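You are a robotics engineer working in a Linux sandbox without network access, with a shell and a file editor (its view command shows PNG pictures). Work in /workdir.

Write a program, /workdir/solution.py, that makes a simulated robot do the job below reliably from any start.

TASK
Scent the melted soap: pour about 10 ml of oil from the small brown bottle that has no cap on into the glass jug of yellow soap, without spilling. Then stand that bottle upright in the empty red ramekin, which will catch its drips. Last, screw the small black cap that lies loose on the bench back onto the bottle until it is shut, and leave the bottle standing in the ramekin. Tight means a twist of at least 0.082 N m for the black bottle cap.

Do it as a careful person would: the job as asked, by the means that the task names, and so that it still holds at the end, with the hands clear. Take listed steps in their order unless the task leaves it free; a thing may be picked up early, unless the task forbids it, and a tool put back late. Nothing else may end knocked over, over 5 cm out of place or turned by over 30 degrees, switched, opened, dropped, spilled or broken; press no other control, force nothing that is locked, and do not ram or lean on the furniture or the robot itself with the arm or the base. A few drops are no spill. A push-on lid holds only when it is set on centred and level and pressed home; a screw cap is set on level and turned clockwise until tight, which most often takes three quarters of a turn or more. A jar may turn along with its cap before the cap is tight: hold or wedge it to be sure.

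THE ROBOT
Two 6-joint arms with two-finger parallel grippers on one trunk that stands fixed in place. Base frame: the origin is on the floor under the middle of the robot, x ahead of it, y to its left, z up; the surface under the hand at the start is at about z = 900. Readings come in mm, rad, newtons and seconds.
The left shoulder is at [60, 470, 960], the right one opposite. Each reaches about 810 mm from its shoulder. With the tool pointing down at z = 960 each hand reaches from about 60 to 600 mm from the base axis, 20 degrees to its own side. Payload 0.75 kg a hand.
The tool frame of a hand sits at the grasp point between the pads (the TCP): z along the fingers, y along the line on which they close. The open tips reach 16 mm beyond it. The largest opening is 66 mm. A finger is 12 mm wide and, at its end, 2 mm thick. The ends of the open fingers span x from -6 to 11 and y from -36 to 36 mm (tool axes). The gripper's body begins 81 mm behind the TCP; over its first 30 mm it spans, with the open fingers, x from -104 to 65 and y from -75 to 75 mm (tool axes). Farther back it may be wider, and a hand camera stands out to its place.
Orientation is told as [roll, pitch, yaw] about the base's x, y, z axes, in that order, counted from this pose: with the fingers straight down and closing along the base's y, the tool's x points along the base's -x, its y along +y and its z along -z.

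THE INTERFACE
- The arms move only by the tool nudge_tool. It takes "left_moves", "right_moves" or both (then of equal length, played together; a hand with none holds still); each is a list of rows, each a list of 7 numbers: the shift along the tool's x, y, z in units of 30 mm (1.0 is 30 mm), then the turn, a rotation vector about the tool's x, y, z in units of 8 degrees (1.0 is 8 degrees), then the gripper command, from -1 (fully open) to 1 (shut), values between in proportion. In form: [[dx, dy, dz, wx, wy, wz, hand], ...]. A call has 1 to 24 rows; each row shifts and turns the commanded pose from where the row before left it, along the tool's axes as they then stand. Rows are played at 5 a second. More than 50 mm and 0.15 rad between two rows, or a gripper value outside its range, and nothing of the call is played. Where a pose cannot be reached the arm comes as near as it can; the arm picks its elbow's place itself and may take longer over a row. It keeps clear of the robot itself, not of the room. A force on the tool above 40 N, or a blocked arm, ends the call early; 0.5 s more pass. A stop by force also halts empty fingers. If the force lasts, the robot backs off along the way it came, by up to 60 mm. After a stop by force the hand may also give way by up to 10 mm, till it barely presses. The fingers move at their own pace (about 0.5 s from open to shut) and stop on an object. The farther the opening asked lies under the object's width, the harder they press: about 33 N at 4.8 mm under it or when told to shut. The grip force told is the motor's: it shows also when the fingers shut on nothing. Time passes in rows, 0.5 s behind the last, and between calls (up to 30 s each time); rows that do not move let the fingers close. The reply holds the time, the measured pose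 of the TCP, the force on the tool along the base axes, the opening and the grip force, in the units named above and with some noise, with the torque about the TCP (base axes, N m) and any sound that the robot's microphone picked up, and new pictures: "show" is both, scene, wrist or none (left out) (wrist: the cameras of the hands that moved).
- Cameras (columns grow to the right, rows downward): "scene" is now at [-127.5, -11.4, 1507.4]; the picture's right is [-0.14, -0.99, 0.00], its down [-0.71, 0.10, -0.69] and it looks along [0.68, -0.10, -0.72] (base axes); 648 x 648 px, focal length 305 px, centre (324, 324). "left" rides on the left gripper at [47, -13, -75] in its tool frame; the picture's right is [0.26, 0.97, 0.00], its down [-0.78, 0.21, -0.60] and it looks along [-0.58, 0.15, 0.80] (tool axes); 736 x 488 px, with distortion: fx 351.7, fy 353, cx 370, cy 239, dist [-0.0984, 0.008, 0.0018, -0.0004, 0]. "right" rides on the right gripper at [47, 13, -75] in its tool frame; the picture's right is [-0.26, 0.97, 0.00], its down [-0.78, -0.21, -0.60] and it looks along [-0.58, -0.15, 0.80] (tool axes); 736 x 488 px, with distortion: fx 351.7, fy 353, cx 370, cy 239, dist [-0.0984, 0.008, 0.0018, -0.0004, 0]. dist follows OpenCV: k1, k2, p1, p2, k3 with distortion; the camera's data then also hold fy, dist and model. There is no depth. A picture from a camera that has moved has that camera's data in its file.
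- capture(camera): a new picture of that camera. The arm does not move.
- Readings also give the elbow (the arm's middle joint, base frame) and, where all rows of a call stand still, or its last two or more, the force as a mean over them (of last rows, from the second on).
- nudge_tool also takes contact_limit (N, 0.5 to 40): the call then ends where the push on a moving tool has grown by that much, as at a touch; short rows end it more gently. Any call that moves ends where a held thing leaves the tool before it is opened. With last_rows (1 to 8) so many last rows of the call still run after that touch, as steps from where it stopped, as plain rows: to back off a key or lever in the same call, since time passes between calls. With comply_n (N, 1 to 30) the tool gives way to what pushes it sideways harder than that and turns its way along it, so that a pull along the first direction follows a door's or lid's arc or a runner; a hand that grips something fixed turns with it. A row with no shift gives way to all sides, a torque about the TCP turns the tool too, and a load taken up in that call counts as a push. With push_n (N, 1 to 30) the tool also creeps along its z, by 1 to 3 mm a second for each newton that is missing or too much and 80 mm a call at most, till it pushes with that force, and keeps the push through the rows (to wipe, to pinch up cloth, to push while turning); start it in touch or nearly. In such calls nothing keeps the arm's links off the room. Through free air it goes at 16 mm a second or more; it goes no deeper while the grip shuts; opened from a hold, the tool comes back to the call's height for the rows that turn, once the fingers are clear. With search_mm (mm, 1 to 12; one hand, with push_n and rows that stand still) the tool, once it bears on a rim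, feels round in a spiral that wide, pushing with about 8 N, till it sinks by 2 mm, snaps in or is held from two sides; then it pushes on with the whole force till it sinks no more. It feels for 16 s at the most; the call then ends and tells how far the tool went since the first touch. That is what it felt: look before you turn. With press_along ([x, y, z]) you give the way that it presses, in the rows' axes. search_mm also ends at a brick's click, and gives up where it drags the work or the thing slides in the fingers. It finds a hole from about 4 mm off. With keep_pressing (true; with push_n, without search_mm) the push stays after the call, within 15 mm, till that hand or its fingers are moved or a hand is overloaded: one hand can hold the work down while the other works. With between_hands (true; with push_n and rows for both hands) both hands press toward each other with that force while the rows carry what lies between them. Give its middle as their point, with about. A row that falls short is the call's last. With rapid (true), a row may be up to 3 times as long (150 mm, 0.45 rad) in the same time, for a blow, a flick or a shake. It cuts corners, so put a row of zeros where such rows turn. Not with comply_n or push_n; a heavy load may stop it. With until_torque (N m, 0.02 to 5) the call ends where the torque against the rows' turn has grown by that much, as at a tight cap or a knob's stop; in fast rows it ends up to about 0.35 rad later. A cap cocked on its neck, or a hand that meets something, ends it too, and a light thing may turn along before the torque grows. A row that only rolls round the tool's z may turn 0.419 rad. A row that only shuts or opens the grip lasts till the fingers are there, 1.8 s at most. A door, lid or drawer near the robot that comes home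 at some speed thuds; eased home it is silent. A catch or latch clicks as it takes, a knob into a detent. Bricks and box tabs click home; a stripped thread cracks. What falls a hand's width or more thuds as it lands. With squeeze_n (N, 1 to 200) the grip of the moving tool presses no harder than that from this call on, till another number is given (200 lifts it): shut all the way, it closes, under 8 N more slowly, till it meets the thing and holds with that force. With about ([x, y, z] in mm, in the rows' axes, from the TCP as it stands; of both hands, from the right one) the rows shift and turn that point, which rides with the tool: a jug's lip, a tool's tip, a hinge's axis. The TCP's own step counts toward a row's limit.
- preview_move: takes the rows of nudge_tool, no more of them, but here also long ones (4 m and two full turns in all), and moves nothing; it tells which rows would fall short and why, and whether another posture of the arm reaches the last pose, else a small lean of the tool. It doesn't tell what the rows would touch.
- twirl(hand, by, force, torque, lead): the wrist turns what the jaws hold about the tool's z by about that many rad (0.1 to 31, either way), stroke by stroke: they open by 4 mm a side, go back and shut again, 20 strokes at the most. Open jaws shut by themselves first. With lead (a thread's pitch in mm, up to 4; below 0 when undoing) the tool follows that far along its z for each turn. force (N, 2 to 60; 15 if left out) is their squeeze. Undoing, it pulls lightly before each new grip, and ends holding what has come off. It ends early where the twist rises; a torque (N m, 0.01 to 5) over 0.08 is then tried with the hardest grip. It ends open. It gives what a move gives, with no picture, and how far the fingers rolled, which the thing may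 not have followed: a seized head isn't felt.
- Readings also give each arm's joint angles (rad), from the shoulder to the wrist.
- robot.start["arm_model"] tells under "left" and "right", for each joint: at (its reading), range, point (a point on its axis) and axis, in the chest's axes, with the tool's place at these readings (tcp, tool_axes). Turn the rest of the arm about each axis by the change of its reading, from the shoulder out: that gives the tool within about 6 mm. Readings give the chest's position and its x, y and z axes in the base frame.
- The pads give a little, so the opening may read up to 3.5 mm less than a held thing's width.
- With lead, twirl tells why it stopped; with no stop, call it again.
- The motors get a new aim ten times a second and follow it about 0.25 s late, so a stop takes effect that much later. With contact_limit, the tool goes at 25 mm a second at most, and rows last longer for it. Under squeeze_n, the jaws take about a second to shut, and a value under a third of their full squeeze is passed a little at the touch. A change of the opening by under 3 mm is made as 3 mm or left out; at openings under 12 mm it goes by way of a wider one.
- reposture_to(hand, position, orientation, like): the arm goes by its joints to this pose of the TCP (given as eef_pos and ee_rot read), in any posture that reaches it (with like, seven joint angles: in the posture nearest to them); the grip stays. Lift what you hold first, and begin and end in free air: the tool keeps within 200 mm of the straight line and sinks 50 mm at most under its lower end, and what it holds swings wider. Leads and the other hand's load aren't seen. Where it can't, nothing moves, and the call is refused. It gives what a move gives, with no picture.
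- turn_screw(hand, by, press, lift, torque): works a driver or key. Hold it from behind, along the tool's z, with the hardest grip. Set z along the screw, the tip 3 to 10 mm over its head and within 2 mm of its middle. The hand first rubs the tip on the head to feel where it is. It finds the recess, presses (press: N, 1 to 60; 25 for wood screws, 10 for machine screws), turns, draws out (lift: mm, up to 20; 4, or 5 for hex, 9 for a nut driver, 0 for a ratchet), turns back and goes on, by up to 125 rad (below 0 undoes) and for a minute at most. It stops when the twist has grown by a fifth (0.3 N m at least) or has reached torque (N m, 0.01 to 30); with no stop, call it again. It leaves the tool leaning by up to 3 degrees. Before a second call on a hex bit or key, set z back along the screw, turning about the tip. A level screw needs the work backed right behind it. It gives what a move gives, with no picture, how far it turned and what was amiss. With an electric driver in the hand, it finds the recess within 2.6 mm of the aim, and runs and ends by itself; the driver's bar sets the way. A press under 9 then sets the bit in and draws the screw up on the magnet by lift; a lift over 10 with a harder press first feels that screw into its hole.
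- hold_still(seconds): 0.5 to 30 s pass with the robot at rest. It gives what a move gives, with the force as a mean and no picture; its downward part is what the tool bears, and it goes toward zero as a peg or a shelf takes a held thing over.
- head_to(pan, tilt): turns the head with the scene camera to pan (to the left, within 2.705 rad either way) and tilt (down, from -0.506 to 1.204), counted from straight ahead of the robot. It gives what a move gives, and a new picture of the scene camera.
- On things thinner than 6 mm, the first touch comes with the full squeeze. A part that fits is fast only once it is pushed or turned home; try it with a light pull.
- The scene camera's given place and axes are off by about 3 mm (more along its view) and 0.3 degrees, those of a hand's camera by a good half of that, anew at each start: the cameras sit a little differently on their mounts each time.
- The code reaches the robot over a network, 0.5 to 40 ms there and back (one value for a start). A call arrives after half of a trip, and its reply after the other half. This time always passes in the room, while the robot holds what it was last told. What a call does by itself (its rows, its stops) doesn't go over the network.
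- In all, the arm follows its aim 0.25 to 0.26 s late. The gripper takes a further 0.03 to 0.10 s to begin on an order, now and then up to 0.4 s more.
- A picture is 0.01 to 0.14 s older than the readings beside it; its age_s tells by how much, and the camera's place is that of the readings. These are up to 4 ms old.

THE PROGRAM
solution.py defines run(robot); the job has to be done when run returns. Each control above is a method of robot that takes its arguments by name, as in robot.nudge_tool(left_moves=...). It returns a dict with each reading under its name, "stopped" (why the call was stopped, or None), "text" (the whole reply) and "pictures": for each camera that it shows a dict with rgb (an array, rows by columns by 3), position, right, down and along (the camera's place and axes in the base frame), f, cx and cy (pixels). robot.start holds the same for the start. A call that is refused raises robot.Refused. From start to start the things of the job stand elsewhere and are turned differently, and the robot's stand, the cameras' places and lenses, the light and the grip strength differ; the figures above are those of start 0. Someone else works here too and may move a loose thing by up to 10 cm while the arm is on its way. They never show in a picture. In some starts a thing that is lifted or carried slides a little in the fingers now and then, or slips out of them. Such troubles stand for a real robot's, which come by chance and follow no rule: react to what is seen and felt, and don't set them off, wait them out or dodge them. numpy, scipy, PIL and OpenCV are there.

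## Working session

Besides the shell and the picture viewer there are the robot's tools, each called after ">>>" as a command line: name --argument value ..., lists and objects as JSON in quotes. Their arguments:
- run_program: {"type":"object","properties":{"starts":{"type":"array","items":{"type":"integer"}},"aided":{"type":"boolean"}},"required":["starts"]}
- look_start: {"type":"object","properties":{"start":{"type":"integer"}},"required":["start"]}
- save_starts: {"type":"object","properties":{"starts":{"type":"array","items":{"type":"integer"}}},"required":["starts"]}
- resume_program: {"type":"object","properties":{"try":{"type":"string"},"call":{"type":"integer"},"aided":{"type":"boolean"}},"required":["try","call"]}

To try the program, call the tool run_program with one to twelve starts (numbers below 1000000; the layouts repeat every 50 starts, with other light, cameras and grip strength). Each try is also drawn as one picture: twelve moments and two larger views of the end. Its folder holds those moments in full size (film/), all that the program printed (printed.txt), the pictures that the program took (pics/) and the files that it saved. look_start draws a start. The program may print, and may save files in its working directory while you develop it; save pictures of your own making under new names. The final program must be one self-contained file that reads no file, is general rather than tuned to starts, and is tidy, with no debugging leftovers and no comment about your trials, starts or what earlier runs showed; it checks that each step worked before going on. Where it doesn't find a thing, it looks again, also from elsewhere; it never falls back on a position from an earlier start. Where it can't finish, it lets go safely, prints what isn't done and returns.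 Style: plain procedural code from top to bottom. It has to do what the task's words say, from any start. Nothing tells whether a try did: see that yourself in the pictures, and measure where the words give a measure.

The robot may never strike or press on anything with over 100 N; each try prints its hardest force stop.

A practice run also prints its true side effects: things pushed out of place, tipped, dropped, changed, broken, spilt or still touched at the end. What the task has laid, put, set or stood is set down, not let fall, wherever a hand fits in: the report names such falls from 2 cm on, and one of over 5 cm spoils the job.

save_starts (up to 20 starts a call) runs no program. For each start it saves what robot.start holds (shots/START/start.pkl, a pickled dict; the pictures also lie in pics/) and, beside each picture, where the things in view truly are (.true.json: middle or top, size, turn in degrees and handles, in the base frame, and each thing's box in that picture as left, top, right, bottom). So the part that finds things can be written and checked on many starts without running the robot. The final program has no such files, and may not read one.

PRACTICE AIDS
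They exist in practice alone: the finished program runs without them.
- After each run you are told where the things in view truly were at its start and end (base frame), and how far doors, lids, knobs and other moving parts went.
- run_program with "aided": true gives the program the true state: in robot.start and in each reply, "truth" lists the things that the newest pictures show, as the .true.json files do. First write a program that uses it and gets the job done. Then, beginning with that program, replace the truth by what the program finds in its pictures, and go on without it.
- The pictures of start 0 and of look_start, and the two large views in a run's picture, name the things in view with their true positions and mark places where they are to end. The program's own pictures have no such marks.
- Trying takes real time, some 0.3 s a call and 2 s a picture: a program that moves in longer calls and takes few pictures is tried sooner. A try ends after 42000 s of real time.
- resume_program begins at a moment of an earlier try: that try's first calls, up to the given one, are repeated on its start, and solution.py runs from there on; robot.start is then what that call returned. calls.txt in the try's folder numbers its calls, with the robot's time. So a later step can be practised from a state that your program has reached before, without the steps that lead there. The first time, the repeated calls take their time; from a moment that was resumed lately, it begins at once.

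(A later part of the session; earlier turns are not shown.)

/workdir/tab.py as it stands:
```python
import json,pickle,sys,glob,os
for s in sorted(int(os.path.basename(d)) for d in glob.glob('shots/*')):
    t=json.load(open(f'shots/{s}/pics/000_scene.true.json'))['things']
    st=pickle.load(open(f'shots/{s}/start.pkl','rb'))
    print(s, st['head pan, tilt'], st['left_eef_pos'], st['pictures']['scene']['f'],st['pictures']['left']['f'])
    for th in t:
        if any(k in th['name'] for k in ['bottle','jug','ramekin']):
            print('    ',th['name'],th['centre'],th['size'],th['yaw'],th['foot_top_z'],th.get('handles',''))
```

```bash
cd /workdir; python3 tab.py | sed -n '95,400p'; python3 -c "
from PIL import Image
im=Image.open('shots/0/pics/000_scene.png').crop((200,190,420,370)).resize((1320,1080),Image.BICUBIC); im.save('m.png')
"
```

```text
     glass measuring jug [645.0, -120.0, 954.0] [220.0, 159.0, 109.0] 102.0 [900.0, 1009.0] [[667.0, -221.0, 966.0]]
     ramekin [472.0, 171.0, 923.0] [90.0, 88.0, 46.0] -89.0 [900.0, 946.0] 
     black bottle cap [516.0, -222.0, 908.0] [22.0, 22.0, 16.0] -94.0 [900.0, 916.0] 
20 [0.075, 0.649] [300.2, 470.4, 1156.9] 302.8 351.7
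     lemongrass oil bottle [344.0, -92.0, 939.0] [33.0, 33.0, 79.0] -106.0 [900.0, 979.0] 
     glass measuring jug [642.0, -72.0, 954.0] [220.0, 159.0, 109.0] 105.0 [900.0, 1009.0] [[669.0, -171.0, 966.0]]
     ramekin [392.0, 130.0, 923.0] [90.0, 88.0, 46.0] 97.0 [900.0, 946.0] 
     black bottle cap [519.0, -180.0, 908.0] [22.0, 22.0, 16.0] -91.0 [900.0, 916.0] 
21 [-0.127, 0.534] [300.2, 469.9, 1157.4] 269.8 351.7
     lemongrass oil bottle [419.0, -185.0, 939.0] [33.0, 33.0, 79.0] -74.0 [900.0, 979.0] 
     glass measuring jug [691.0, -152.0, 954.0] [220.0, 159.0, 109.0] 102.0 [900.0, 1009.0] [[711.0, -253.0, 966.0]]
     ramekin [433.0, 114.0, 923.0] [90.0, 88.0, 46.0] -154.0 [900.0, 946.0] 
     black bottle cap [561.0, -252.0, 908.0] [22.0, 22.0, 16.0] -95.0 [900.0, 916.0] 
22 [0.002, 0.709] [299.9, 469.8, 1156.9] 246.8 351.7
     lemongrass oil bottle [484.0, -61.0, 939.0] [33.0, 33.0, 79.0] 77.0 [900.0, 979.0] 
     glass measuring jug [663.0, -94.0, 954.0] [220.0, 159.0, 109.0] 103.0 [900.0, 1009.0] [[685.0, -195.0, 966.0]]
     ramekin [538.0, 135.0, 923.0] [90.0, 88.0, 46.0] 16.0 [900.0, 946.0] 
     black bottle cap [535.0, -197.0, 908.0] [22.0, 22.0, 16.0] -94.0 [900.0, 916.0] 
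23 [0.094, 0.677] [300.2, 470.3, 1156.8] 287.6 351.7
     lemongrass oil bottle [377.0, 21.0, 939.0] [33.0, 33.0, 79.0] -133.0 [900.0, 979.0] 
     glass measuring jug [664.0, -99.0, 954.0] [220.0, 159.0, 109.0] 101.0 [900.0, 1009.0] [[684.0, -200.0, 966.0]]
     ramekin [565.0, 135.0, 923.0] [90.0, 88.0, 46.0] 166.0 [900.0, 946.0] 
     black bottle cap [534.0, -199.0, 908.0] [22.0, 22.0, 16.0] -95.0 [900.0, 916.0] 
24 [-0.066, 0.681] [300.0, 470.1, 1157.3] 335.7 351.7
     lemongrass oil bottle [402.0, -120.0, 939.0] [33.0, 33.0, 79.0] -82.0 [900.0, 979.0] 
     glass measuring jug [677.0, -189.0, 954.0] [220.0, 159.0, 109.0] 102.0 [900.0, 1009.0] [[698.0, -290.0, 966.0]]
     ramekin [462.0, -24.0, 923.0] [90.0, 88.0, 46.0] 145.0 [900.0, 946.0] 
     black bottle cap [548.0, -290.0, 908.0] [22.0, 22.0, 16.0] -95.0 [900.0, 916.0] 
25 [-0.035, 0.785] [300.4, 469.6, 1156.9] 257.0 351.7
     lemongrass oil bottle [457.0, -192.0, 939.0] [33.0, 33.0, 79.0] -100.0 [900.0, 979.0] 
     glass measuring jug [677.0, -133.0, 954.0] [220.0, 159.0, 109.0] 106.0 [900.0, 1009.0] [[704.0, -233.0, 966.0]]
     ramekin [463.0, 121.0, 923.0] [90.0, 88.0, 46.0] 82.0 [900.0, 946.0] 
     black bottle cap [554.0, -242.0, 908.0] [22.0, 22.0, 16.0] -91.0 [900.0, 916.0] 
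26 [-0.166, 0.726] [299.9, 470.5, 1157.9] 271.6 351.7
     lemongrass oil bottle [341.0, -118.0, 939.0] [33.0, 33.0, 79.0] -96.0 [900.0, 979.0] 
     glass measuring jug [645.0, -163.0, 954.0] [220.0, 159.0, 109.0] 108.0 [900.0, 1009.0] [[678.0, -261.0, 966.0]]
     ramekin [452.0, 118.0, 923.0] [90.0, 88.0, 46.0] 69.0 [900.0, 946.0] 
     black bottle cap [529.0, -278.0, 908.0] [22.0, 22.0, 16.0] -88.0 [900.0, 916.0] 
27 [-0.138, 0.497] [299.5, 469.6, 1157.3] 242.3 351.7
     lemongrass oil bottle [491.0, -246.0, 939.0] [33.0, 33.0, 79.0] -35.0 [900.0, 979.0] 
     glass measuring jug [706.0, -152.0, 954.0] [220.0, 159.0, 109.0] 113.0 [900.0, 1009.0] [[747.0, -247.0, 966.0]]
     ramekin [482.0, 25.0, 923.0] [90.0, 88.0, 46.0] -107.0 [900.0, 946.0] 
28 [-0.22, 0.73] [300.3, 470.6, 1157.4] 289.8 351.7
     lemongrass oil bottle [421.0, -152.0, 939.0] [33.0, 33.0, 79.0] -154.0 [900.0, 979.0] 
     glass measuring jug [694.0, -134.0, 954.0] [220.0, 159.0, 109.0] 100.0 [900.0, 1009.0] [[711.0, -236.0, 966.0]]
     ramekin [457.0, 35.0, 923.0] [90.0, 88.0, 46.0] 77.0 [900.0, 946.0] 
     black bottle cap [561.0, -230.0, 908.0] [22.0, 22.0, 16.0] -97.0 [900.0, 916.0] 
29 [-0.03, 0.719] [299.6, 469.5, 1157.4] 325.8 351.7
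     lemongrass oil bottle [508.0, -73.0, 939.0] [33.0, 33.0, 79.0] 43.0 [900.0, 979.0] 
     glass measuring jug [687.0, -156.0, 954.0] [220.0, 159.0, 109.0] 111.0 [900.0, 1009.0] [[725.0, -253.0, 966.0]]
     ramekin [451.0, 142.0, 923.0] [90.0, 88.0, 46.0] 171.0 [900.0, 946.0] 
     black bottle cap [576.0, -277.0, 908.0] [22.0, 22.0, 16.0] -85.0 [900.0, 916.0] 
30 [-0.054, 0.827] [299.9, 469.2, 1157.6] 319.2 351.7
     lemongrass oil bottle [345.0, -140.0, 939.0] [33.0, 33.0, 79.0] 177.0 [900.0, 979.0] 
     glass measuring jug [655.0, -96.0, 954.0] [220.0, 159.0, 109.0] 107.0 [900.0, 1009.0] [[685.0, -195.0, 966.0]]
     ramekin [378.0, 173.0, 923.0] [90.0, 88.0, 46.0] 93.0 [900.0, 946.0] 
     black bottle cap [535.0, -208.0, 908.0] [22.0, 22.0, 16.0] -90.0 [900.0, 916.0] 
31 [-0.003, 0.658] [299.7, 470.3, 1157.4] 295.7 351.7
     lemongrass oil bottle [510.0, -237.0, 939.0] [33.0, 33.0, 79.0] -36.0 [900.0, 979.0] 
     glass measuring jug [685.0, -232.0, 954.0] [220.0, 159.0, 109.0] 102.0 [900.0, 1009.0] [[707.0, -333.0, 966.0]]
     ramekin [491.0, 34.0, 923.0] [90.0, 88.0, 46.0] -82.0 [900.0, 946.0] 
     black bottle cap [557.0, -334.0, 908.0] [22.0, 22.0, 16.0] -94.0 [900.0, 916.0] 
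32 [0.209, 0.656] [300.3, 470.4, 1157.6] 250.2 351.7
     lemongrass oil bottle [464.0, 37.0, 939.0] [33.0, 33.0, 79.0] 90.0 [900.0, 979.0] 
     glass measuring jug [664.0, 61.0, 954.0] [220.0, 159.0, 109.0] 113.0 [900.0, 1009.0] [[705.0, -34.0, 966.0]]
     ramekin [530.0, 271.0, 923.0] [90.0, 88.0, 46.0] 9.0 [900.0, 946.0] 
33 [-0.122, 0.644] [300.5, 470.1, 1157.0] 335.0 351.7
     lemongrass oil bottle [566.0, -132.0, 939.0] [33.0, 33.0, 79.0] -51.0 [900.0, 979.0] 
     glass measuring jug [720.0, -180.0, 954.0] [220.0, 159.0, 109.0] 113.0 [900.0, 1009.0] [[761.0, -275.0, 966.0]]
     ramekin [487.0, 7.0, 923.0] [90.0, 88.0, 46.0] -48.0 [900.0, 946.0] 
34 [0.248, 0.621] [300.2, 470.8, 1157.6] 252.8 351.7
     lemongrass oil bottle [364.0, 2.0, 939.0] [33.0, 33.0, 79.0] 6.0 [900.0, 979.0] 
     glass measuring jug [636.0, -48.0, 954.0] [220.0, 159.0, 109.0] 108.0 [900.0, 1009.0] [[668.0, -147.0, 966.0]]
     ramekin [413.0, 271.0, 923.0] [90.0, 88.0, 46.0] 158.0 [900.0, 946.0] 
35 [-0.033, 0.653] [299.8, 470.1, 1157.5] 267.4 351.7
     lemongrass oil bottle [429.0, 4.0, 939.0] [33.0, 33.0, 79.0] -123.0 [900.0, 979.0] 
     glass measuring jug [644.0, -66.0, 954.0] [220.0, 159.0, 109.0] 107.0 [900.0, 1009.0] [[674.0, -165.0, 966.0]]
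     ramekin [515.0, 180.0, 923.0] [90.0, 88.0, 46.0] 177.0 [900.0, 946.0] 
     black bottle cap [525.0, -179.0, 908.0] [22.0, 22.0, 16.0] -89.0 [900.0, 916.0] 
36 [0.038, 0.841] [300.3, 469.3, 1157.7] 252.6 351.7
     lemongrass oil bottle [479.0, 29.0, 939.0] [33.0, 33.0, 79.0] -72.0 [900.0, 979.0] 
     glass measuring jug [629.0, -98.0, 954.0] [220.0, 159.0, 109.0] 105.0 [900.0, 1009.0] [[656.0, -198.0, 966.0]]
     ramekin [355.0, 134.0, 923.0] [90.0, 88.0, 46.0] -136.0 [900.0, 946.0] 
     black bottle cap [506.0, -205.0, 908.0] [22.0, 22.0, 16.0] -92.0 [900.0, 916.0] 
37 [-0.042, 0.813] [299.9, 469.8, 1157.5] 334.2 351.7
     lemongrass oil bottle [372.0, -44.0, 939.0] [33.0, 33.0, 79.0] 62.0 [900.0, 979.0] 
     glass measuring jug [662.0, -104.0, 954.0] [220.0, 159.0, 109.0] 108.0 [900.0, 1009.0] [[694.0, -202.0, 966.0]]
     ramekin [435.0, 74.0, 923.0] [90.0, 88.0, 46.0] -75.0 [900.0, 946.0] 
     black bottle cap [545.0, -218.0, 908.0] [22.0, 22.0, 16.0] -89.0 [900.0, 916.0] 
38 [0.122, 0.77] [300.8, 469.9, 1157.7] 243.5 351.7
     lemongrass oil bottle [508.0, 106.0, 939.0] [33.0, 33.0, 79.0] -108.0 [900.0, 979.0] 
     glass measuring jug [711.0, 125.0, 954.0] [220.0, 159.0, 109.0] 113.0 [900.0, 1009.0] [[752.0, 30.0, 966.0]]
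     ramekin [447.0, 300.0, 923.0] [90.0, 88.0, 46.0] -30.0 [900.0, 946.0] 
39 [0.017, 0.714] [299.9, 469.3, 1157.2] 281.0 351.7
     lemongrass oil bottle [548.0, -255.0, 939.0] [33.0, 33.0, 79.0] 4.0 [900.0, 979.0] 
     glass measuring jug [704.0, -139.0, 954.0] [220.0, 159.0, 109.0] 111.0 [900.0, 1009.0] [[741.0, -236.0, 966.0]]
     ramekin [455.0, 92.0, 923.0] [90.0, 88.0, 46.0] -35.0 [900.0, 946.0] 
40 [0.23, 0.688] [299.8, 469.8, 1157.6] 252.9 351.7
     lemongrass oil bottle [373.0, 53.0, 939.0] [33.0, 33.0, 79.0] 48.0 [900.0, 979.0] 
     glass measuring jug [644.0, -60.0, 954.0] [220.0, 159.0, 109.0] 108.0 [900.0, 1009.0] [[677.0, -158.0, 966.0]]
     ramekin [433.0, 168.0, 923.0] [90.0, 88.0, 46.0] 117.0 [900.0, 946.0] 
     black bottle cap [527.0, -175.0, 908.0] [22.0, 22.0, 16.0] -88.0 [900.0, 916.0] 
41 [0.155, 0.833] [300.3, 470.6, 1157.0] 311.3 351.7
     lemongrass oil bottle [351.0, 37.0, 939.0] [33.0, 33.0, 79.0] -160.0 [900.0, 979.0] 
     glass measuring jug [638.0, -61.0, 954.0] [220.0, 159.0, 109.0] 109.0 [900.0, 1009.0] [[672.0, -159.0, 966.0]]
     ramekin [396.0, 231.0, 923.0] [90.0, 88.0, 46.0] 30.0 [900.0, 946.0] 
     black bottle cap [523.0, -177.0, 908.0] [22.0, 22.0, 16.0] -88.0 [900.0, 916.0] 
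42 [0.058, 0.681] [300.1, 470.5, 1157.4] 333.7 351.7
     lemongrass oil bottle [434.0, 81.0, 939.0] [33.0, 33.0, 79.0] -17.0 [900.0, 979.0] 
     glass measuring jug [624.0, -50.0, 954.0] [220.0, 159.0, 109.0] 106.0 [900.0, 1009.0] [[652.0, -149.0, 966.0]]
     ramekin [549.0, 144.0, 923.0] [90.0, 88.0, 46.0] -96.0 [900.0, 946.0] 
     black bottle cap [502.0, -160.0, 908.0] [22.0, 22.0, 16.0] -91.0 [900.0, 916.0] 
43 [-0.415, 0.675] [299.5, 470.3, 1157.7] 304.5 351.7
     lemongrass oil bottle [365.0, -149.0, 939.0] [33.0, 33.0, 79.0] 128.0 [900.0, 979.0] 
     glass measuring jug [667.0, -273.0, 954.0] [220.0, 159.0, 109.0] 101.0 [900.0, 1009.0] [[687.0, -375.0, 966.0]]
     ramekin [606.0, -67.0, 923.0] [90.0, 88.0, 46.0] 67.0 [900.0, 946.0] 
     black bottle cap [537.0, -373.0, 908.0] [22.0, 22.0, 16.0] -95.0 [900.0, 916.0] 
44 [0.047, 0.822] [300.1, 470.2, 1158.2] 286.4 351.7
     lemongrass oil bottle [412.0, -149.0, 939.0] [33.0, 33.0, 79.0] -103.0 [900.0, 979.0] 
     glass measuring jug [691.0, -179.0, 954.0] [220.0, 159.0, 109.0] 111.0 [900.0, 1009.0] [[728.0, -276.0, 966.0]]
     ramekin [556.0, 74.0, 923.0] [90.0, 88.0, 46.0] 64.0 [900.0, 946.0] 
     black bottle cap [580.0, -300.0, 908.0] [22.0, 22.0, 16.0] -86.0 [900.0, 916.0] 
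45 [-0.007, 0.576] [300.1, 470.0, 1157.7] 318.3 351.7
     lemongrass oil bottle [383.0, -14.0, 939.0] [33.0, 33.0, 79.0] 169.0 [900.0, 979.0] 
     glass measuring jug [625.0, -53.0, 954.0] [220.0, 159.0, 109.0] 107.0 [900.0, 1009.0] [[656.0, -151.0, 966.0]]
     ramekin [423.0, 244.0, 923.0] [90.0, 88.0, 46.0] -21.0 [900.0, 946.0] 
     black bottle cap [506.0, -166.0, 908.0] [22.0, 22.0, 16.0] -89.0 [900.0, 916.0] 
46 [0.112, 0.826] [300.3, 470.5, 1157.9] 335.0 351.7
     lemongrass oil bottle [456.0, -67.0, 939.0] [33.0, 33.0, 79.0] 46.0 [900.0, 979.0] 
     glass measuring jug [652.0, -69.0, 954.0] [220.0, 159.0, 109.0] 102.0 [900.0, 1009.0] [[673.0, -171.0, 966.0]]
     ramekin [412.0, 55.0, 923.0] [90.0, 88.0, 46.0] 64.0 [900.0, 946.0] 
     black bottle cap [522.0, -170.0, 908.0] [22.0, 22.0, 16.0] -95.0 [900.0, 916.0] 
47 [0.248, 0.646] [272.4, 227.5, 1214.8] 289.6 351.7
     lemongrass oil bottle [463.0, 123.0, 939.0] [33.0, 33.0, 79.0] 134.0 [900.0, 979.0] 
     glass measuring jug [658.0, 142.0, 954.0] [220.0, 159.0, 109.0] 103.0 [900.0, 1009.0] [[682.0, 41.0, 966.0]]
     ramekin [407.0, 286.0, 923.0] [90.0, 88.0, 46.0] 141.0 [900.0, 946.0] 
     black bottle cap [531.0, 38.0, 908.0] [22.0, 22.0, 16.0] -93.0 [900.0, 916.0] 
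48 [0.073, 0.857] [300.7, 470.3, 1156.9] 274.4 351.7
     lemongrass oil bottle [385.0, -207.0, 939.0] [33.0, 33.0, 79.0] -56.0 [900.0, 979.0] 
     glass measuring jug [663.0, -123.0, 954.0] [220.0, 159.0, 109.0] 108.0 [900.0, 1009.0] [[695.0, -222.0, 966.0]]
     ramekin [456.0, 99.0, 923.0] [90.0, 88.0, 46.0] -42.0 [900.0, 946.0] 
     black bottle cap [545.0, -237.0, 908.0] [22.0, 22.0, 16.0] -89.0 [900.0, 916.0] 
49 [-0.075, 0.586] [299.7, 470.0, 1157.7] 275.9 351.7
     lemongrass oil bottle [464.0, -233.0, 939.0] [33.0, 33.0, 79.0] 9.0 [900.0, 979.0] 
     glass measuring jug [720.0, -214.0, 954.0] [220.0, 159.0, 109.0] 112.0 [900.0, 1009.0] [[758.0, -310.0, 966.0]]
     ramekin [472.0, -99.0, 923.0] [90.0, 88.0, 46.0] 42.0 [900.0, 946.0] 
     black bottle cap [610.0, -336.0, 908.0] [22.0, 22.0, 16.0] -85.0 [900.0, 916.0] 
```

View /workdir/m.png

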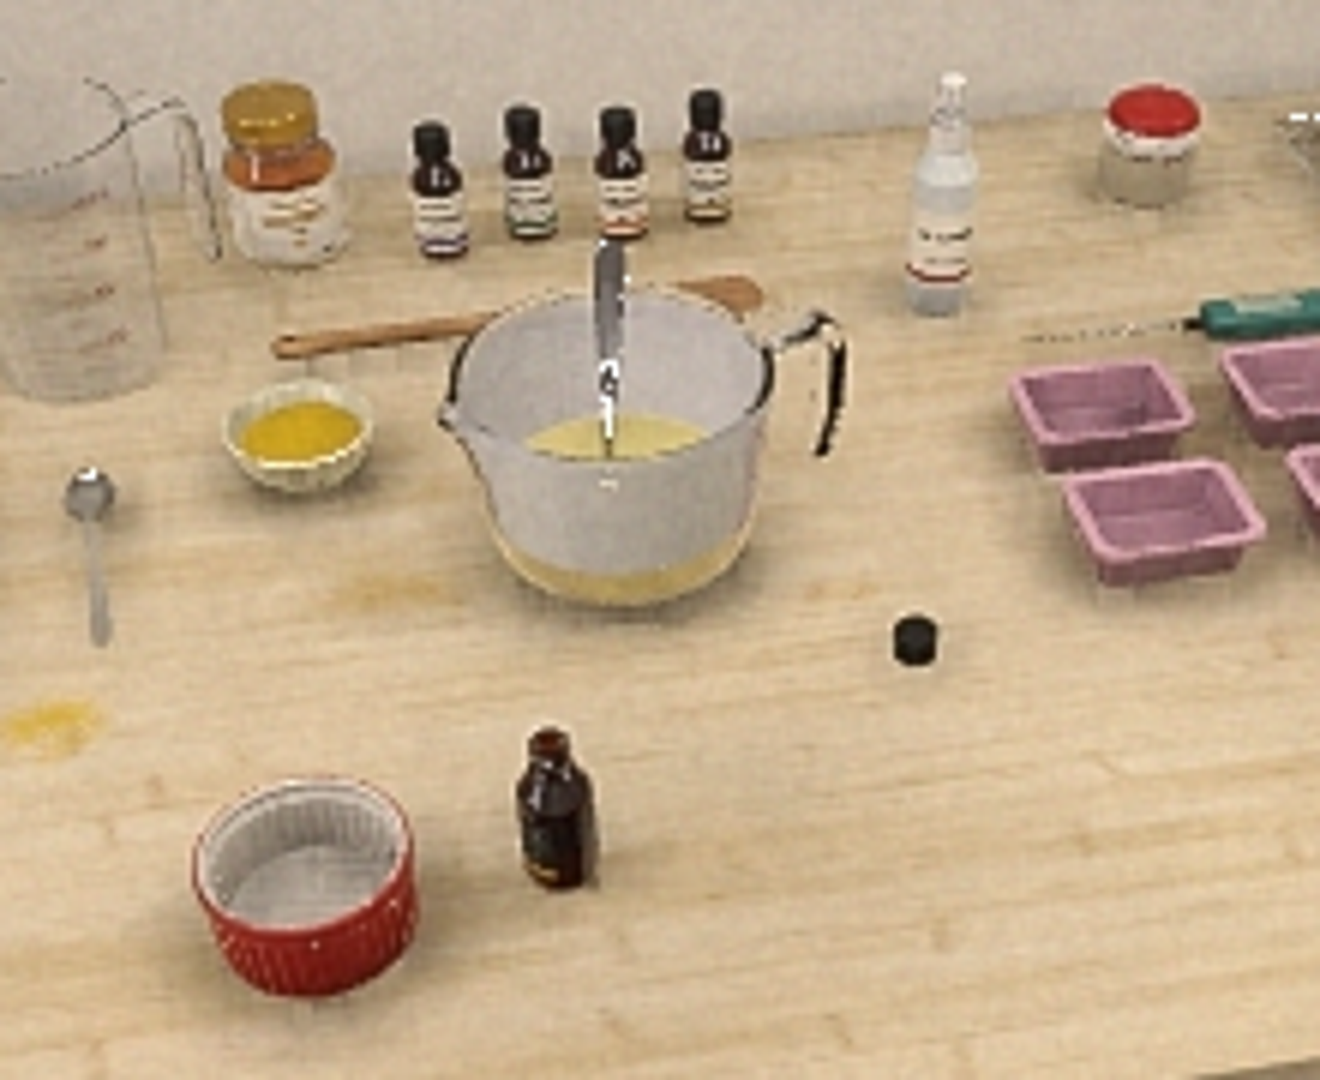

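```bash
cd /workdir; cat > reach.py <<'E'
import json,numpy as np
L=np.array([60,470]);R=np.array([60,-470])
for s in range(50):
    d={}
    for c in ['scene','left','right']:
        for th in json.load(open(f'shots/{s}/pics/000_{c}.true.json'))['things']:
            d[th['name']]=th
    o=f'{s:2d} '
    for n,k in [('lemongrass oil bottle','bot'),('glass measuring jug','jug'),('ramekin','ram'),('black bottle cap','cap')]:
        if n in d:
            p=np.array(d[n]['centre'][:2]); o+=f'| {k} L{np.linalg.norm(p-L):4.0f} R{np.linalg.norm(p-R):4.0f} '
    print(o)
E
python3 reach.py
mkdir -p dev; cat > dev/lib0.py <<'E'
import numpy as np, pickle, cv2
from scipy.spatial.transform import Rotation as Rot
R0=np.diag([-1.,1.,-1.])
SH={'left':np.array([60.,470,960]),'right':np.array([60.,-470,960])}
class S: pass
st=S()
LOG=[]
def note(r,tag=''):
    st.last=r
    LOG.append((tag,{k:v for k,v in r.items() if k!='pictures'},{c:{k:v for k,v in p.items() if k!='rgb'} for c,p in r.get('pictures',{}).items()},{h:(st.cmd[h][0].copy(),st.cmd[h][1].copy()) for h in st.cmd}))
    return r
def save(): pickle.dump(LOG,open('log.pkl','wb'))
def pose(h,r=None):
    r=r or st.last
    return np.array(r[h+'_eef_pos'],float),Rot.from_euler('xyz',r[h+'_ee_rot']).as_matrix()@R0
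def init(robot):
    st.robot=robot; st.last=robot.start
    st.cmd={h:pose(h) for h in SH}; st.grip={h:-1. for h in SH}
    note(robot.start,'start')
def aim(yaw,tilt,roll=0):
    return Rot.from_euler('z',yaw,degrees=True).as_matrix()@Rot.from_euler('y',-tilt,degrees=True).as_matrix()@R0@Rot.from_euler('z',roll,degrees=True).as_matrix()
def rows_to(h,p,R,step=30,turn=0.12,n=None):
    p0,Ra=st.cmd[h]
    rv=Rot.from_matrix(Ra.T@R).as_rotvec()
    n=n or max(1,int(np.ceil(max(np.linalg.norm(p-p0)/step,np.linalg.norm(rv)/turn))))
    rows=[];Rc=Ra
    for i in range(n):
        rows.append(list(Rc.T@(p-p0)/n/30)+list(rv/n/np.radians(8))+[st.grip[h]])
        Rc=Rc@Rot.from_rotvec(rv/n).as_matrix()
    st.cmd[h]=(np.array(p,float),R)
    return rows
def go(h,p,R=None,show=None,step=30,turn=0.12,**kw):
    if R is None: R=st.cmd[h][1]
    rows=rows_to(h,np.array(p,float),R,step,turn)
    for i in range(0,len(rows),24):
        k=dict(kw)
        if show and i+24>=len(rows): k['show']=show
        r=note(st.robot.nudge_tool(**{h+'_moves':[[float(x) for x in q] for q in rows[i:i+24]]},**k),'go')
        if r['stopped']: print('STOP',r['stopped']); break
    rep(h); return r
def rep(h):
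    p,R=pose(h); pc,Rc=st.cmd[h]; r=st.last
    print(f"t={r['clock']:.1f} {h} p={p.round(1)} err={(p-pc).round(1)} rerr={np.degrees(Rot.from_matrix(R@Rc.T).as_rotvec()).round(1)} F={r[h+'_force']} T={r[h+'_wrist_torque']} gap={r[h+'_finger_gap']} gf={r[h+'_grip_force']} q={r[h+'_joint angles']}")
def settle(h,p,R,n=2,show=None):
    for i in range(n):
        pm,Rm=pose(h); pc,Rc=st.cmd[h]
        r=go(h,pc+(p-pm),R@Rm.T@Rc,show=show if i==n-1 else None)
    return r
def grip(h,g,n=3,show=None,**kw):
    st.grip[h]=g
    if show: kw['show']=show
    r=note(st.robot.nudge_tool(**{h+'_moves':[[0,0,0,0,0,0,g]]*n},**kw),'grip'); rep(h); return r
def cap(c): return note(st.robot.capture(camera=c),'cap '+c)
def truth(name,r=None):
    for t in (r or st.last)['truth']:
        if name in t['name']: return t
def bearing(h,p): 
    d=np.array(p[:2])-SH[h][:2]; return np.degrees(np.arctan2(d[1],d[0]))
E
cat > dev/e1.py <<'E'
def run(robot):
    init(robot)
    print(robot.start['truth'])
    b=np.array(truth('oil bottle')['centre']); 
    h='right'; yaw=bearing(h,b); R=aim(yaw,60)
    for i in range(2): grip(h,-1,1)
    go(h,b-R[:,2]*160+[0,0,40],R,show='both')
    print(st.last['text'])
    for i in range(3): grip(h,-1,1)
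    p=b+[0,0,10]-R[:,2]*70
    go(h,p+[0,0,10],R); settle(h,p,R,3,show='wrist')
    p=b+[0,0,10]-R[:,2]*35
    settle(h,p,R,2,show='wrist')
    # other hand looks on
    g='left'; Rg=aim(-60,60)
    go(g,b+[0,0,130]-Rg[:,2]*200,Rg,show='both')
    Rg=aim(-50,80,180)
    go(g,b+[0,0,130]-Rg[:,2]*200,aim(-50,80,90))
    go(g,b+[0,0,130]-Rg[:,2]*200,aim(-50,80,170),show='both')
    print(st.last['truth'])
    save()
E
cat dev/lib0.py dev/e1.py > solution.py
```

```text
 0 | bot L 596 R 587 | jug L 805 R 713 | ram L 503 R 666 | cap L 814 R 553 
 1 | bot L 665 R 432 | jug L 843 R 677 | ram L 555 R 677 | cap L 862 R 521 
 2 | bot L 694 R 529 | jug L 888 R 699 | ram L 568 R 694 | cap L 908 R 547 
 3 | bot L 733 R 529 | jug L 875 R 689 | ram L 509 R 679 | cap L 873 R 529 
 4 | bot L 712 R 434 | jug L 856 R 670 | ram L 688 R 584 | cap L 853 R 508 
 5 | bot L 704 R 515 | jug L 800 R 675 | ram L 451 R 712 | cap L 806 R 512 
 6 | bot L 737 R 583 | jug L 875 R 707 | ram L 608 R 751 | cap L 895 R 555 
 7 | bot L 747 R 544 | jug L 866 R 666 | ram L 476 R 690 | cap L 876 R 508 
 8 | bot L 720 R 478 | jug L 797 R 708 | ram L 527 R 834 | cap L 802 R 546 
 9 | bot L 749 R 549 | jug L 910 R 709 | ram L 672 R 699 | cap L 934 R 563 
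10 | bot L 610 R 557 | jug L 774 R 713 | ram L 482 R 634 | cap L 784 R 552 
11 | bot L 850 R 462 | jug L1022 R 691 | ram L 716 R 495 
12 | bot L 500 R 719 | jug L 719 R 850 | ram L 421 R 849 
13 | bot L 689 R 507 | jug L 899 R 725 | ram L 528 R 658 | cap L 918 R 576 
14 | bot L 664 R 578 | jug L 761 R 713 | ram L 488 R 654 
15 | bot L 683 R 495 | jug L 887 R 685 | ram L 535 R 738 | cap L 883 R 524 
16 | bot L 597 R 523 | jug L 843 R 679 | ram L 466 R 658 | cap L 851 R 519 
17 | bot L 741 R 551 | jug L 839 R 713 | ram L 486 R 780 | cap L 825 R 550 
18 | bot L 725 R 614 | jug L 916 R 652 | ram L 629 R 579 | cap L 917 R 494 
19 | bot L 595 R 612 | jug L 831 R 682 | ram L 509 R 762 | cap L 829 R 519 
20 | bot L 630 R 473 | jug L 795 R 705 | ram L 475 R 686 | cap L 796 R 543 
21 | bot L 747 R 458 | jug L 886 R 707 | ram L 516 R 693 | cap L 879 R 546 
22 | bot L 680 R 589 | jug L 826 R 711 | ram L 584 R 771 | cap L 819 R 548 
23 | bot L 550 R 584 | jug L 830 R 709 | ram L 606 R 788 | cap L 820 R 546 
24 | bot L 682 R 489 | jug L 903 R 678 | ram L 637 R 600 | cap L 903 R 520 
25 | bot L 772 R 485 | jug L 863 R 703 | ram L 533 R 715 | cap L 867 R 544 
26 | bot L 652 R 450 | jug L 862 R 661 | ram L 527 R 707 | cap L 883 R 507 
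27 | bot L 836 R 486 | jug L 897 R 720 | ram L 613 R 650 
28 | bot L 719 R 481 | jug L 876 R 718 | ram L 589 R 642 | cap L 861 R 556 
29 | bot L 704 R 599 | jug L 886 R 701 | ram L 510 R 726 | cap L 908 R 551 
30 | bot L 673 R 436 | jug L 821 R 703 | ram L 435 R 717 | cap L 828 R 542 
31 | bot L 838 R 507 | jug L 940 R 669 | ram L 613 R 663 | cap L 945 R 515 
32 | bot L 592 R 648 | jug L 729 R 804 | ram L 510 R 877 
33 | bot L 786 R 609 | jug L 926 R 721 | ram L 630 R 640 
34 | bot L 558 R 561 | jug L 775 R 714 | ram L 405 R 821 
35 | bot L 594 R 601 | jug L 793 R 710 | ram L 540 R 793 | cap L 798 R 549 
36 | bot L 608 R 652 | jug L 804 R 680 | ram L 447 R 672 | cap L 809 R 519 
37 | bot L 601 R 528 | jug L 832 R 705 | ram L 545 R 661 | cap L 842 R 547 
38 | bot L 577 R 730 | jug L 737 R 882 | ram L 423 R 862 
39 | bot L 874 R 533 | jug L 886 R 724 | ram L 547 R 687 
40 | bot L 521 R 610 | jug L 789 R 714 | ram L 480 R 739 | cap L 796 R 552 
41 | bot L 522 R 585 | jug L 785 R 708 | ram L 412 R 777 | cap L 796 R 548 
42 | bot L 540 R 666 | jug L 767 R 703 | ram L 588 R 785 | cap L 770 R 540 
43 | bot L 690 R 443 | jug L 959 R 638 | ram L 766 R 679 | cap L 969 R 487 
44 | bot L 712 R 476 | jug L 905 R 695 | ram L 635 R 736 | cap L 929 R 547 
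45 | bot L 582 R 559 | jug L 770 R 702 | ram L 428 R 801 | cap L 777 R 540 
46 | bot L 667 R 565 | jug L 801 R 715 | ram L 544 R 632 | cap L 789 R 551 
47 | bot L 532 R 717 | jug L 682 R 856 | ram L 393 R 832 | cap L 639 R 693 
48 | bot L 751 R 418 | jug L 846 R 696 | ram L 543 R 693 | cap L 857 R 538 
49 | bot L 811 R 468 | jug L 951 R 708 | ram L 702 R 554 | cap L 976 R 566 
```

>>> run_program --starts '[0]' --aided true

```text
start 0: the program ran to its end; ended at 22 s after 15 calls; force stops 0; side effects: none; picture: runs/004_start0/film.png
truly, at the start (base frame, mm): lemongrass oil bottle middle [419.0, -6.0, 939.0], turned 117.0 degrees; glass measuring jug middle [653.0, -74.0, 954.0], turned 109.0 degrees; ramekin middle [402.0, 101.0, 923.0], turned -22.0 degrees; microwave time dial middle [613.0, 615.0, 1046.0], turned to 0.0 degrees (shut 0.0, open 330.0); kitchen scale tare button middle [538.0, 320.0, 919.0], slid to -0.0 (shut 0.0, open 2.0); soap mould middle [605.0, -458.0, 914.0], turned -87.0 degrees; microwave start button middle [623.0, 594.0, 946.0], slid to -0.0 (shut 0.0, open 2.0); soap mould middle [599.0, -333.0, 914.0], turned -87.0 degrees; kitchen scale middle [621.0, 379.0, 909.0], turned -87.0 degrees; microwave stop button middle [621.0, 638.0, 946.0], slid to -0.0 (shut 0.0, open 2.0); black bottle cap middle [537.0, -190.0, 908.0], turned -87.0 degrees
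truly, at the end (base frame, mm): lemongrass oil bottle middle [419.0, -6.0, 939.0], turned 117.0 degrees; glass measuring jug middle [653.0, -74.0, 954.0], turned 109.0 degrees; ramekin middle [402.0, 101.0, 923.0], turned -22.0 degrees; black bottle cap middle [537.0, -190.0, 908.0], turned -87.0 degrees; stirring spoon middle [682.0, -54.0, 965.0], turned 171.0 degrees; small dish middle [736.0, 112.0, 916.0], turned -87.0 degrees; soap mould middle [599.0, -333.0, 914.0], turned -87.0 degrees; teaspoon middle [668.0, 221.0, 907.0], turned 8.0 degrees; kitchen scale middle [621.0, 379.0, 909.0], turned -87.0 degrees; soap mould middle [699.0, -328.0, 914.0], turned -87.0 degrees
truly, parts that move: microwave time dial turns from 0 (shut) to 330 (open) degrees: 0 at the start, 0 to 0 on the way, 0 at the end; kitchen scale tare button slides from 0 (shut) to 2 (open) mm: -0 at the start, -0 to -0 on the way, -0 at the end; microwave start button slides from 0 (shut) to 2 (open) mm: -0 at the start, -0 to -0 on the way, -0 at the end; microwave stop button slides from 0 (shut) to 2 (open) mm: -0 at the start, -0 to -0 on the way, -0 at the end
=[0.918, 0.148, 0.0, 2.005, 0.105, -0.063, -0.103]
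t=11.6 right p=[397.2 -34.6 960.1] err=[-1.  -4.2 -4.8] rerr=[-1.  -0.2 -0.3] F=[-7.5, -9.5, 1.8] T=[-0.24, 0.27, 0.0] gap=65.9 gf=0.0 q=[0.913, 0.257, 0.0, 1.927, 0.059, -0.073, -0.059]
t=12.3 right p=[400.2 -27.7 967.3] err=[-1.2 -2.  -4. ] rerr=[-0.7  0.2 -0.1] F=[-9.1, -11.3, 0.0] T=[0.3, -0.16, 0.03] gap=65.9 gf=0.1 q=[0.913, 0.264, 0.0, 1.895, -0.117, -0.061, 0.122]
t=15.5 left p=[ 330.1  147.5 1172.8] err=[-2.3  3.5  3.8] rerr=[ 0.6 -0.4  0.3] F=[1.4, -0.1, 8.4] T=[0.27, 0.12, -0.11] gap=65.9 gf=0.1 q=[0.764, -0.353, 0.0, 1.885, 0.407, 0.623, -0.49]
t=18.6 left p=[ 294.1  143.3 1099.4] err=[ 1.7 -1.6 -4.3] rerr=[ 0.9  0.3 -0. ] F=[5.1, -6.9, 4.0] T=[0.2, 0.27, -0.15] gap=65.9 gf=0.1 q=[1.025, -0.419, 0.0, 2.405, -2.539, 0.269, 1.007]
t=21.6 left p=[ 293.4  143.7 1097.9] err=[ 1.  -1.2 -5.8] rerr=[1.2 0.1 0.1] F=[5.5, -4.2, 0.2] T=[0.21, 0.14, -0.17] gap=65.9 gf=0.1 q=[1.026, -0.419, 0.0, 2.41, -2.538, 0.276, -0.396]
[{'name': 'lemongrass oil bottle', 'centre': [419.0, -6.0, 939.0], 'size': [33.0, 33.0, 79.0], 'yaw': 117.0, 'tilt': 0, 'foot_top_z': [900.0, 979.0]}, {'name': 'glass measuring jug', 'centre': [653.0, -74.0, 954.0], 'size': [220.0, 159.0, 109.0], 'yaw': 109.0, 'tilt': 0, 'foot_top_z': [900.0, 1009.0], 'handles': [[687.0, -171.0, 966.0]]}, {'name': 'ramekin', 'centre': [402.0, 101.0, 923.0], 'size': [90.0, 88.0, 46.0], 'yaw': -22.0, 'tilt': 0, 'foot_top_z': [900.0, 946.0]}, {'name': 'black bottle cap', 'centre': [537.0, -190.0, 908.0], 'size': [22.0, 22.0, 16.0], 'yaw': -87.0, 'tilt': 0, 'foot_top_z': [900.0, 916.0]}, {'name': 'stirring spoon', 'centre': [682.0, -54.0, 965.0], 'size': [163.0, 32.0, 10.0], 'yaw': 171.0, 'tilt': 48, 'foot_top_z': [901.0, 1029.0]}, {'name': 'small dish', 'centre': [736.0, 112.0, 916.0], 'size': [81.0, 81.0, 32.0], 'yaw': -87.0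, 'tilt': 0, 'foot_top_z': [900.0, 932.0]}, {'name': 'soap mould', 'centre': [599.0, -333.0, 914.0], 'size': [81.0, 59.0, 29.0], 'yaw': -87.0, 'tilt': 0, 'foot_top_z': [900.0, 929.0]}, {'name': 'teaspoon', 'centre': [668.0, 221.0, 907.0], 'size': [140.0, 29.0, 14.0], 'yaw': 8.0, 'tilt': 0, 'foot_top_z': [900.0, 914.0], 'handles': [[649.0, 218.0, 907.0]]}, {'name': 'kitchen scale', 'centre': [621.0, 379.0, 909.0], 'size': [170.0, 220.0, 18.0], 'yaw': -87.0, 'tilt': 0, 'foot_top_z': [900.0, 918.0]}, {'name': 'soap mould', 'centre': [699.0, -328.0, 914.0], 'size': [81.0, 59.0, 29.0], 'yaw': -87.0, 'tilt': 0, 'foot_top_z': [900.0, 929.0]}]
```

```bash
cd /workdir/runs/004_start0; ls . pics; cat calls.txt; sed -n '2,200p' printed.txt | cut -c1-400 | head -60
```

```text
.:
calls.txt
film
film.png
log.pkl
pics
printed.txt
solution.py

pics:
000_left.json
000_left.png
000_right.json
000_right.png
000_scene.json
000_scene.png
003_right.json
003_right.png
003_scene.json
003_scene.png
011_right.json
011_right.png
013_right.json
013_right.png
014_left.json
014_left.png
014_scene.json
014_scene.png
016_left.json
016_left.png
016_scene.json
016_scene.png
1 0.8 s nudge_tool
2 1.5 s nudge_tool
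3 4.7 s nudge_tool
4 5.4 s nudge_tool
5 6.2 s nudge_tool
6 6.9 s nudge_tool
7 8.3 s nudge_tool
8 9.1 s nudge_tool
9 9.9 s nudge_tool
10 10.6 s nudge_tool
11 11.6 s nudge_tool
12 12.3 s nudge_tool
13 15.5 s nudge_tool
14 18.6 s nudge_tool
15 21.6 s nudge_tool
t=0.8 right p=[ 300.3 -470.3 1157.6] err=[0. 0. 0.] rerr=[0. 0. 0.] F=[-0.8, -0.6, -2.4] T=[0.02, -0.35, 0.0] gap=65.9 gf=0.0 q=[-0.003, -0.337, 0.0, 1.587, 0.002, 1.901, -0.005]
t=1.5 right p=[ 300.3 -470.3 1157.6] err=[0. 0. 0.] rerr=[0. 0. 0.] F=[-0.6, -1.1, -1.5] T=[0.05, -0.31, 0.02] gap=65.9 gf=0.0 q=[-0.003, -0.337, 0.0, 1.587, 0.002, 1.901, -0.005]
t=4.7 right p=[ 333.4 -115.5 1061. ] err=[-0.8  0.1  2. ] rerr=[-0.3 -0.1 -0.4] F=[-0.5, -0.3, 5.9] T=[-0.17, 0.24, -0.02] gap=65.9 gf=0.1 q=[0.92, -0.216, 0.0, 2.142, -0.087, 0.175, 0.091]
clock: 4.7
left_eef_pos: [300.0, 469.9, 1157.7]
left_ee_rot: [0.002, 0.007, 0.002]
left_force: [-1.5, -0.6, -2.3]
left_wrist_torque: [0.02, -0.3, 0.01]
left_finger_gap: 65.9
left_grip_force: 0.0
left_joint angles: [0.002, -0.337, 0.0, 1.587, -0.002, 1.899, 0.002]
left_elbow: [16.7, 469.9, 1262.9]
right_eef_pos: [333.4, -115.5, 1061.0]
right_ee_rot: [-0.009, -1.044, 0.913]
right_force: [-0.5, -0.3, 5.9]
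right_wrist_torque: [-0.17, 0.24, -0.02]
right_finger_gap: 65.9
right_grip_force: 0.1
right_joint angles: [0.92, -0.216, 0.0, 2.142, -0.087, 0.175, 0.091]
right_elbow: [56.0, -475.0, 1266.2]
right joints allow a turn about the tool's z of: [2.967, -3.142]
chest position: [0.1, 0.1, 960.0]
chest axes: [[1.0, 0.0, 0.0], [0.0, 1.0, 0.0], [0.0, 0.0, 1.0]]
head pan, tilt: [-0.141, 0.806]
t=5.4 right p=[ 334.  -114.8 1061. ] err=[-0.2  0.8  2. ] rerr=[-0.4 -0.7 -0.2] F=[1.0, 0.2, 6.8] T=[-0.28, 0.27, -0.02] gap=65.9 gf=0.1 q=[0.92, -0.215, 0.0, 2.143, -0.099, 0.164, 0.093]
t=6.2 right p=[ 334.  -114.8 1061. ] err=[-0.2  0.8  2. ] rerr=[-0.4 -0.7 -0.2] F=[0.5, 0.2, 5.7] T=[-0.29, 0.26, -0.05] gap=65.9 gf=0.1 q=[0.92, -0.215, 0.0, 2.143, -0.099, 0.164, 0.093]
t=6.9 right p=[ 334.  -114.8 1061. ] err=[-0.2  0.8  2. ] rerr=[-0.4 -0.7 -0.2] F=[-0.4, -0.2, 7.2] T=[-0.29, 0.28, -0.01] gap=65.9 gf=0.2 q=[0.92, -0.215, 0.0, 2.143, -0.099, 0.164, 0.093]
t=8.3 right p=[381.  -56.9 989.9] err=[-0.9 -3.  -4.1] rerr=[-1.   0.1  0.3] F=[-6.8, -9.5, 1.6] T=[-0.31, 0.15, -0.01] gap=65.9 gf=0.0 q=[0.909, 0.126, 0.0, 2.0, -0.197, -0.014, 0.183]
t=9.1 right p=[385.3 -53.3 988.6] err=[ 2.5 -2.3  0.5] rerr=[-0.9 -0.2  0.3] F=[-1.7, -2.0, 5.7] T=[-0.29, 0.15, 0.05] gap=65.9 gf=0.0 q=[0.906, 0.143, 0.0, 1.993, -0.082, -0.047, 0.077]
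t=9.9 right p=[382.3 -52.8 985.4] err=[ 2.9 -1.2  1.9] rerr=[-0.4 -0.6  0.1] F=[1.1, 0.5, 6.6] T=[-0.3, 0.17, 0.07] gap=65.9 gf=0.0 q=[0.915, 0.147, 0.0, 2.005, 0.082, -0.066, -0.082]
t=10.6 right p=[381.3 -52.4 983.7] err=[2.3 0.4 1.6] rerr=[-0.3 -0.7  0. ] F=[2.1, 1.7, 3.5] T=[0.15, -0.21, 0.01] gap=65.9 gf=0.1 q=[0.918, 0.148, 0.0, 2.005, 0.105, -0.063, -0.103]
t=11.6 right p=[397.2 -34.6 960.1] err=[-1.  -4.2 -4.8] rerr=[-1.  -0.2 -0.3] F=[-7.5, -9.5, 1.8] T=[-0.24, 0.27, 0.0] gap=65.9 gf=0.0 q=[0.913, 0.257, 0.0, 1.927, 0.059, -0.073, -0.059]
t=12.3 right p=[400.2 -27.7 967.3] err=[-1.2 -2.  -4. ] rerr=[-0.7  0.2 -0.1] F=[-9.1, -11.3, 0.0] T=[0.3, -0.16, 0.03] gap=65.9 gf=0.1 q=[0.913, 0.264, 0.0, 1.895, -0.117, -0.061, 0.122]
t=15.5 left p=[ 330.1  147.5 1172.8] err=[-2.3  3.5  3.8] rerr=[ 0.6 -0.4  0.3] F=[1.4, -0.1, 8.4] T=[0.27, 0.12, -0.11] gap=65.9 gf=0.1 q=[0.764, -0.353, 0.0, 1.885, 0.407, 0.623, -0.49]
t=18.6 left p=[ 294.1  143.3 1099.4] err=[ 1.7 -1.6 -4.3] rerr=[ 0.9  0.3 -0. ] F=[5.1, -6.9, 4.0] T=[0.2, 0.27, -0.15] gap=65.9 gf=0.1 q=[1.025, -0.419, 0.0, 2.405, -2.539, 0.269, 1.007]
t=21.6 left p=[ 293.4  143.7 1097.9] err=[ 1.  -1.2 -5.8] rerr=[1.2 0.1 0.1] F=[5.5, -4.2, 0.2] T=[0.21, 0.14, -0.17] gap=65.9 gf=0.1 q=[1.026, -0.419, 0.0, 2.41, -2.538, 0.276, -0.396]
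[{'name': 'lemongrass oil bottle', 'centre': [419.0, -6.0, 939.0], 'size': [33.0, 33.0, 79.0], 'yaw': 117.0, 'tilt': 0, 'foot_top_z': [900.0, 979.0]}, {'name': 'glass measuring jug', 'centre': [653.0, -74.0, 954.0], 'size': [220.0, 159.0, 109.0], 'yaw': 109.0, 'tilt': 0, 'foot_top_z': [900.0, 1009.0], 'handles': [[687.0, -171.0, 966.0]]}, {'name': 'ramekin', 'centre': [402.0, 101.0, 923.0], 'size'
```

View /workdir/runs/004_start0/film.png

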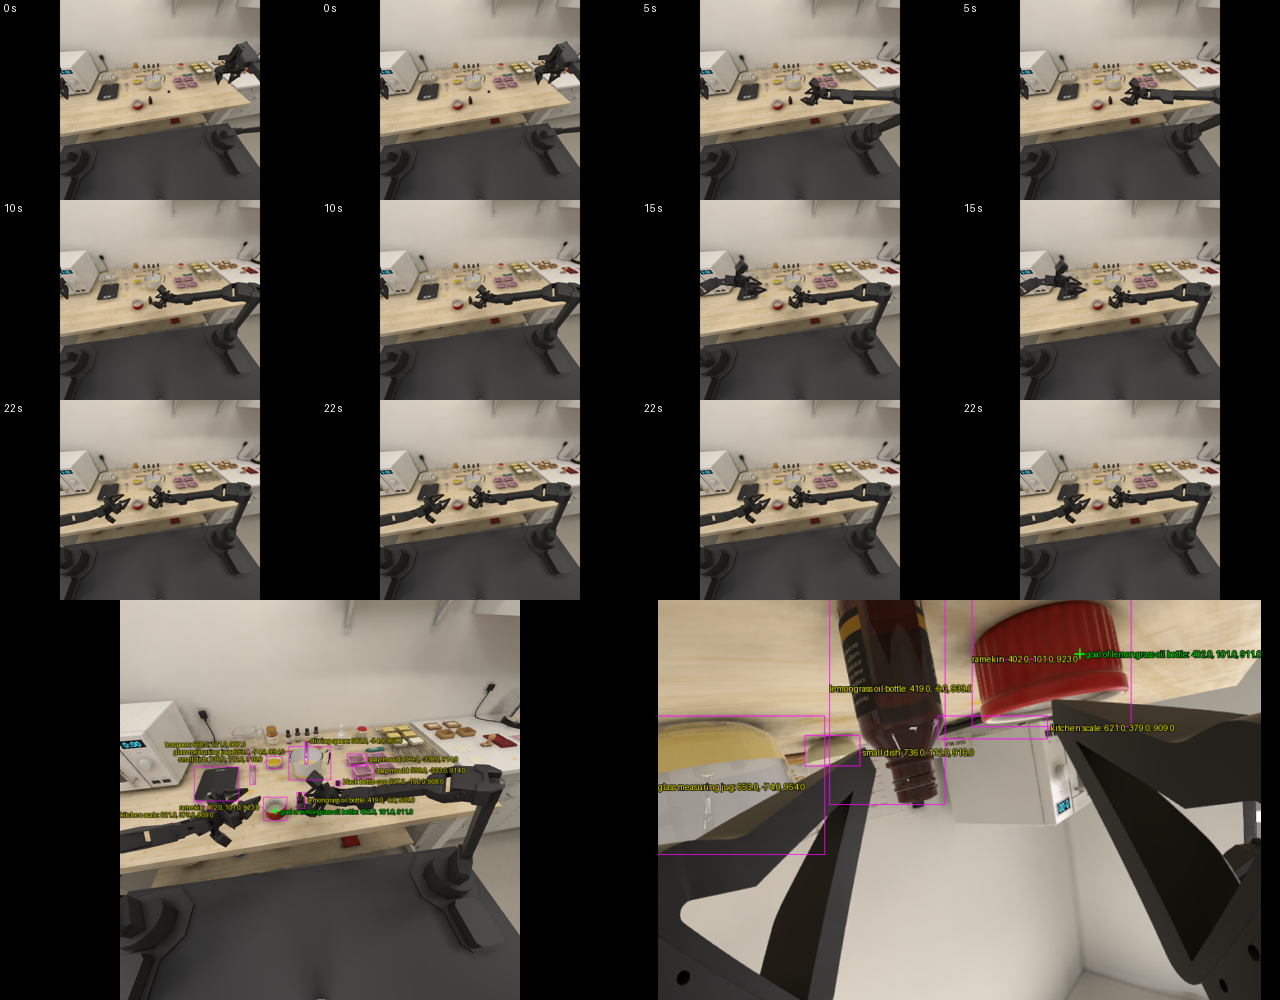

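```bash
cd /workdir; cat > mont.py <<'E'
import sys
from PIL import Image, ImageDraw
# mont.py cols scale files...
cols=int(sys.argv[1]); sc=float(sys.argv[2]); fs=sys.argv[3:]
ims=[Image.open(f).convert('RGB') for f in fs]
ims=[i.resize((int(i.width*sc),int(i.height*sc)),Image.BICUBIC) for i in ims]
w=max(i.width for i in ims); h=max(i.height for i in ims)
W=Image.new('RGB',(w*cols,h*((len(ims)+cols-1)//cols)))
for k,(i,f) in enumerate(zip(ims,fs)):
    ImageDraw.Draw(i).text((3,3),'/'.join(f.split('/')[-3::2]) ,fill=(0,255,0)); W.paste(i,(w*(k%cols),h*(k//cols)))
W.save('/workdir/m.png')
E
P=runs/004_start0/pics; python3 mont.py 2 1 $P/011_right.png $P/013_right.png $P/014_left.png $P/016_left.png
```

```text
(no output)
```

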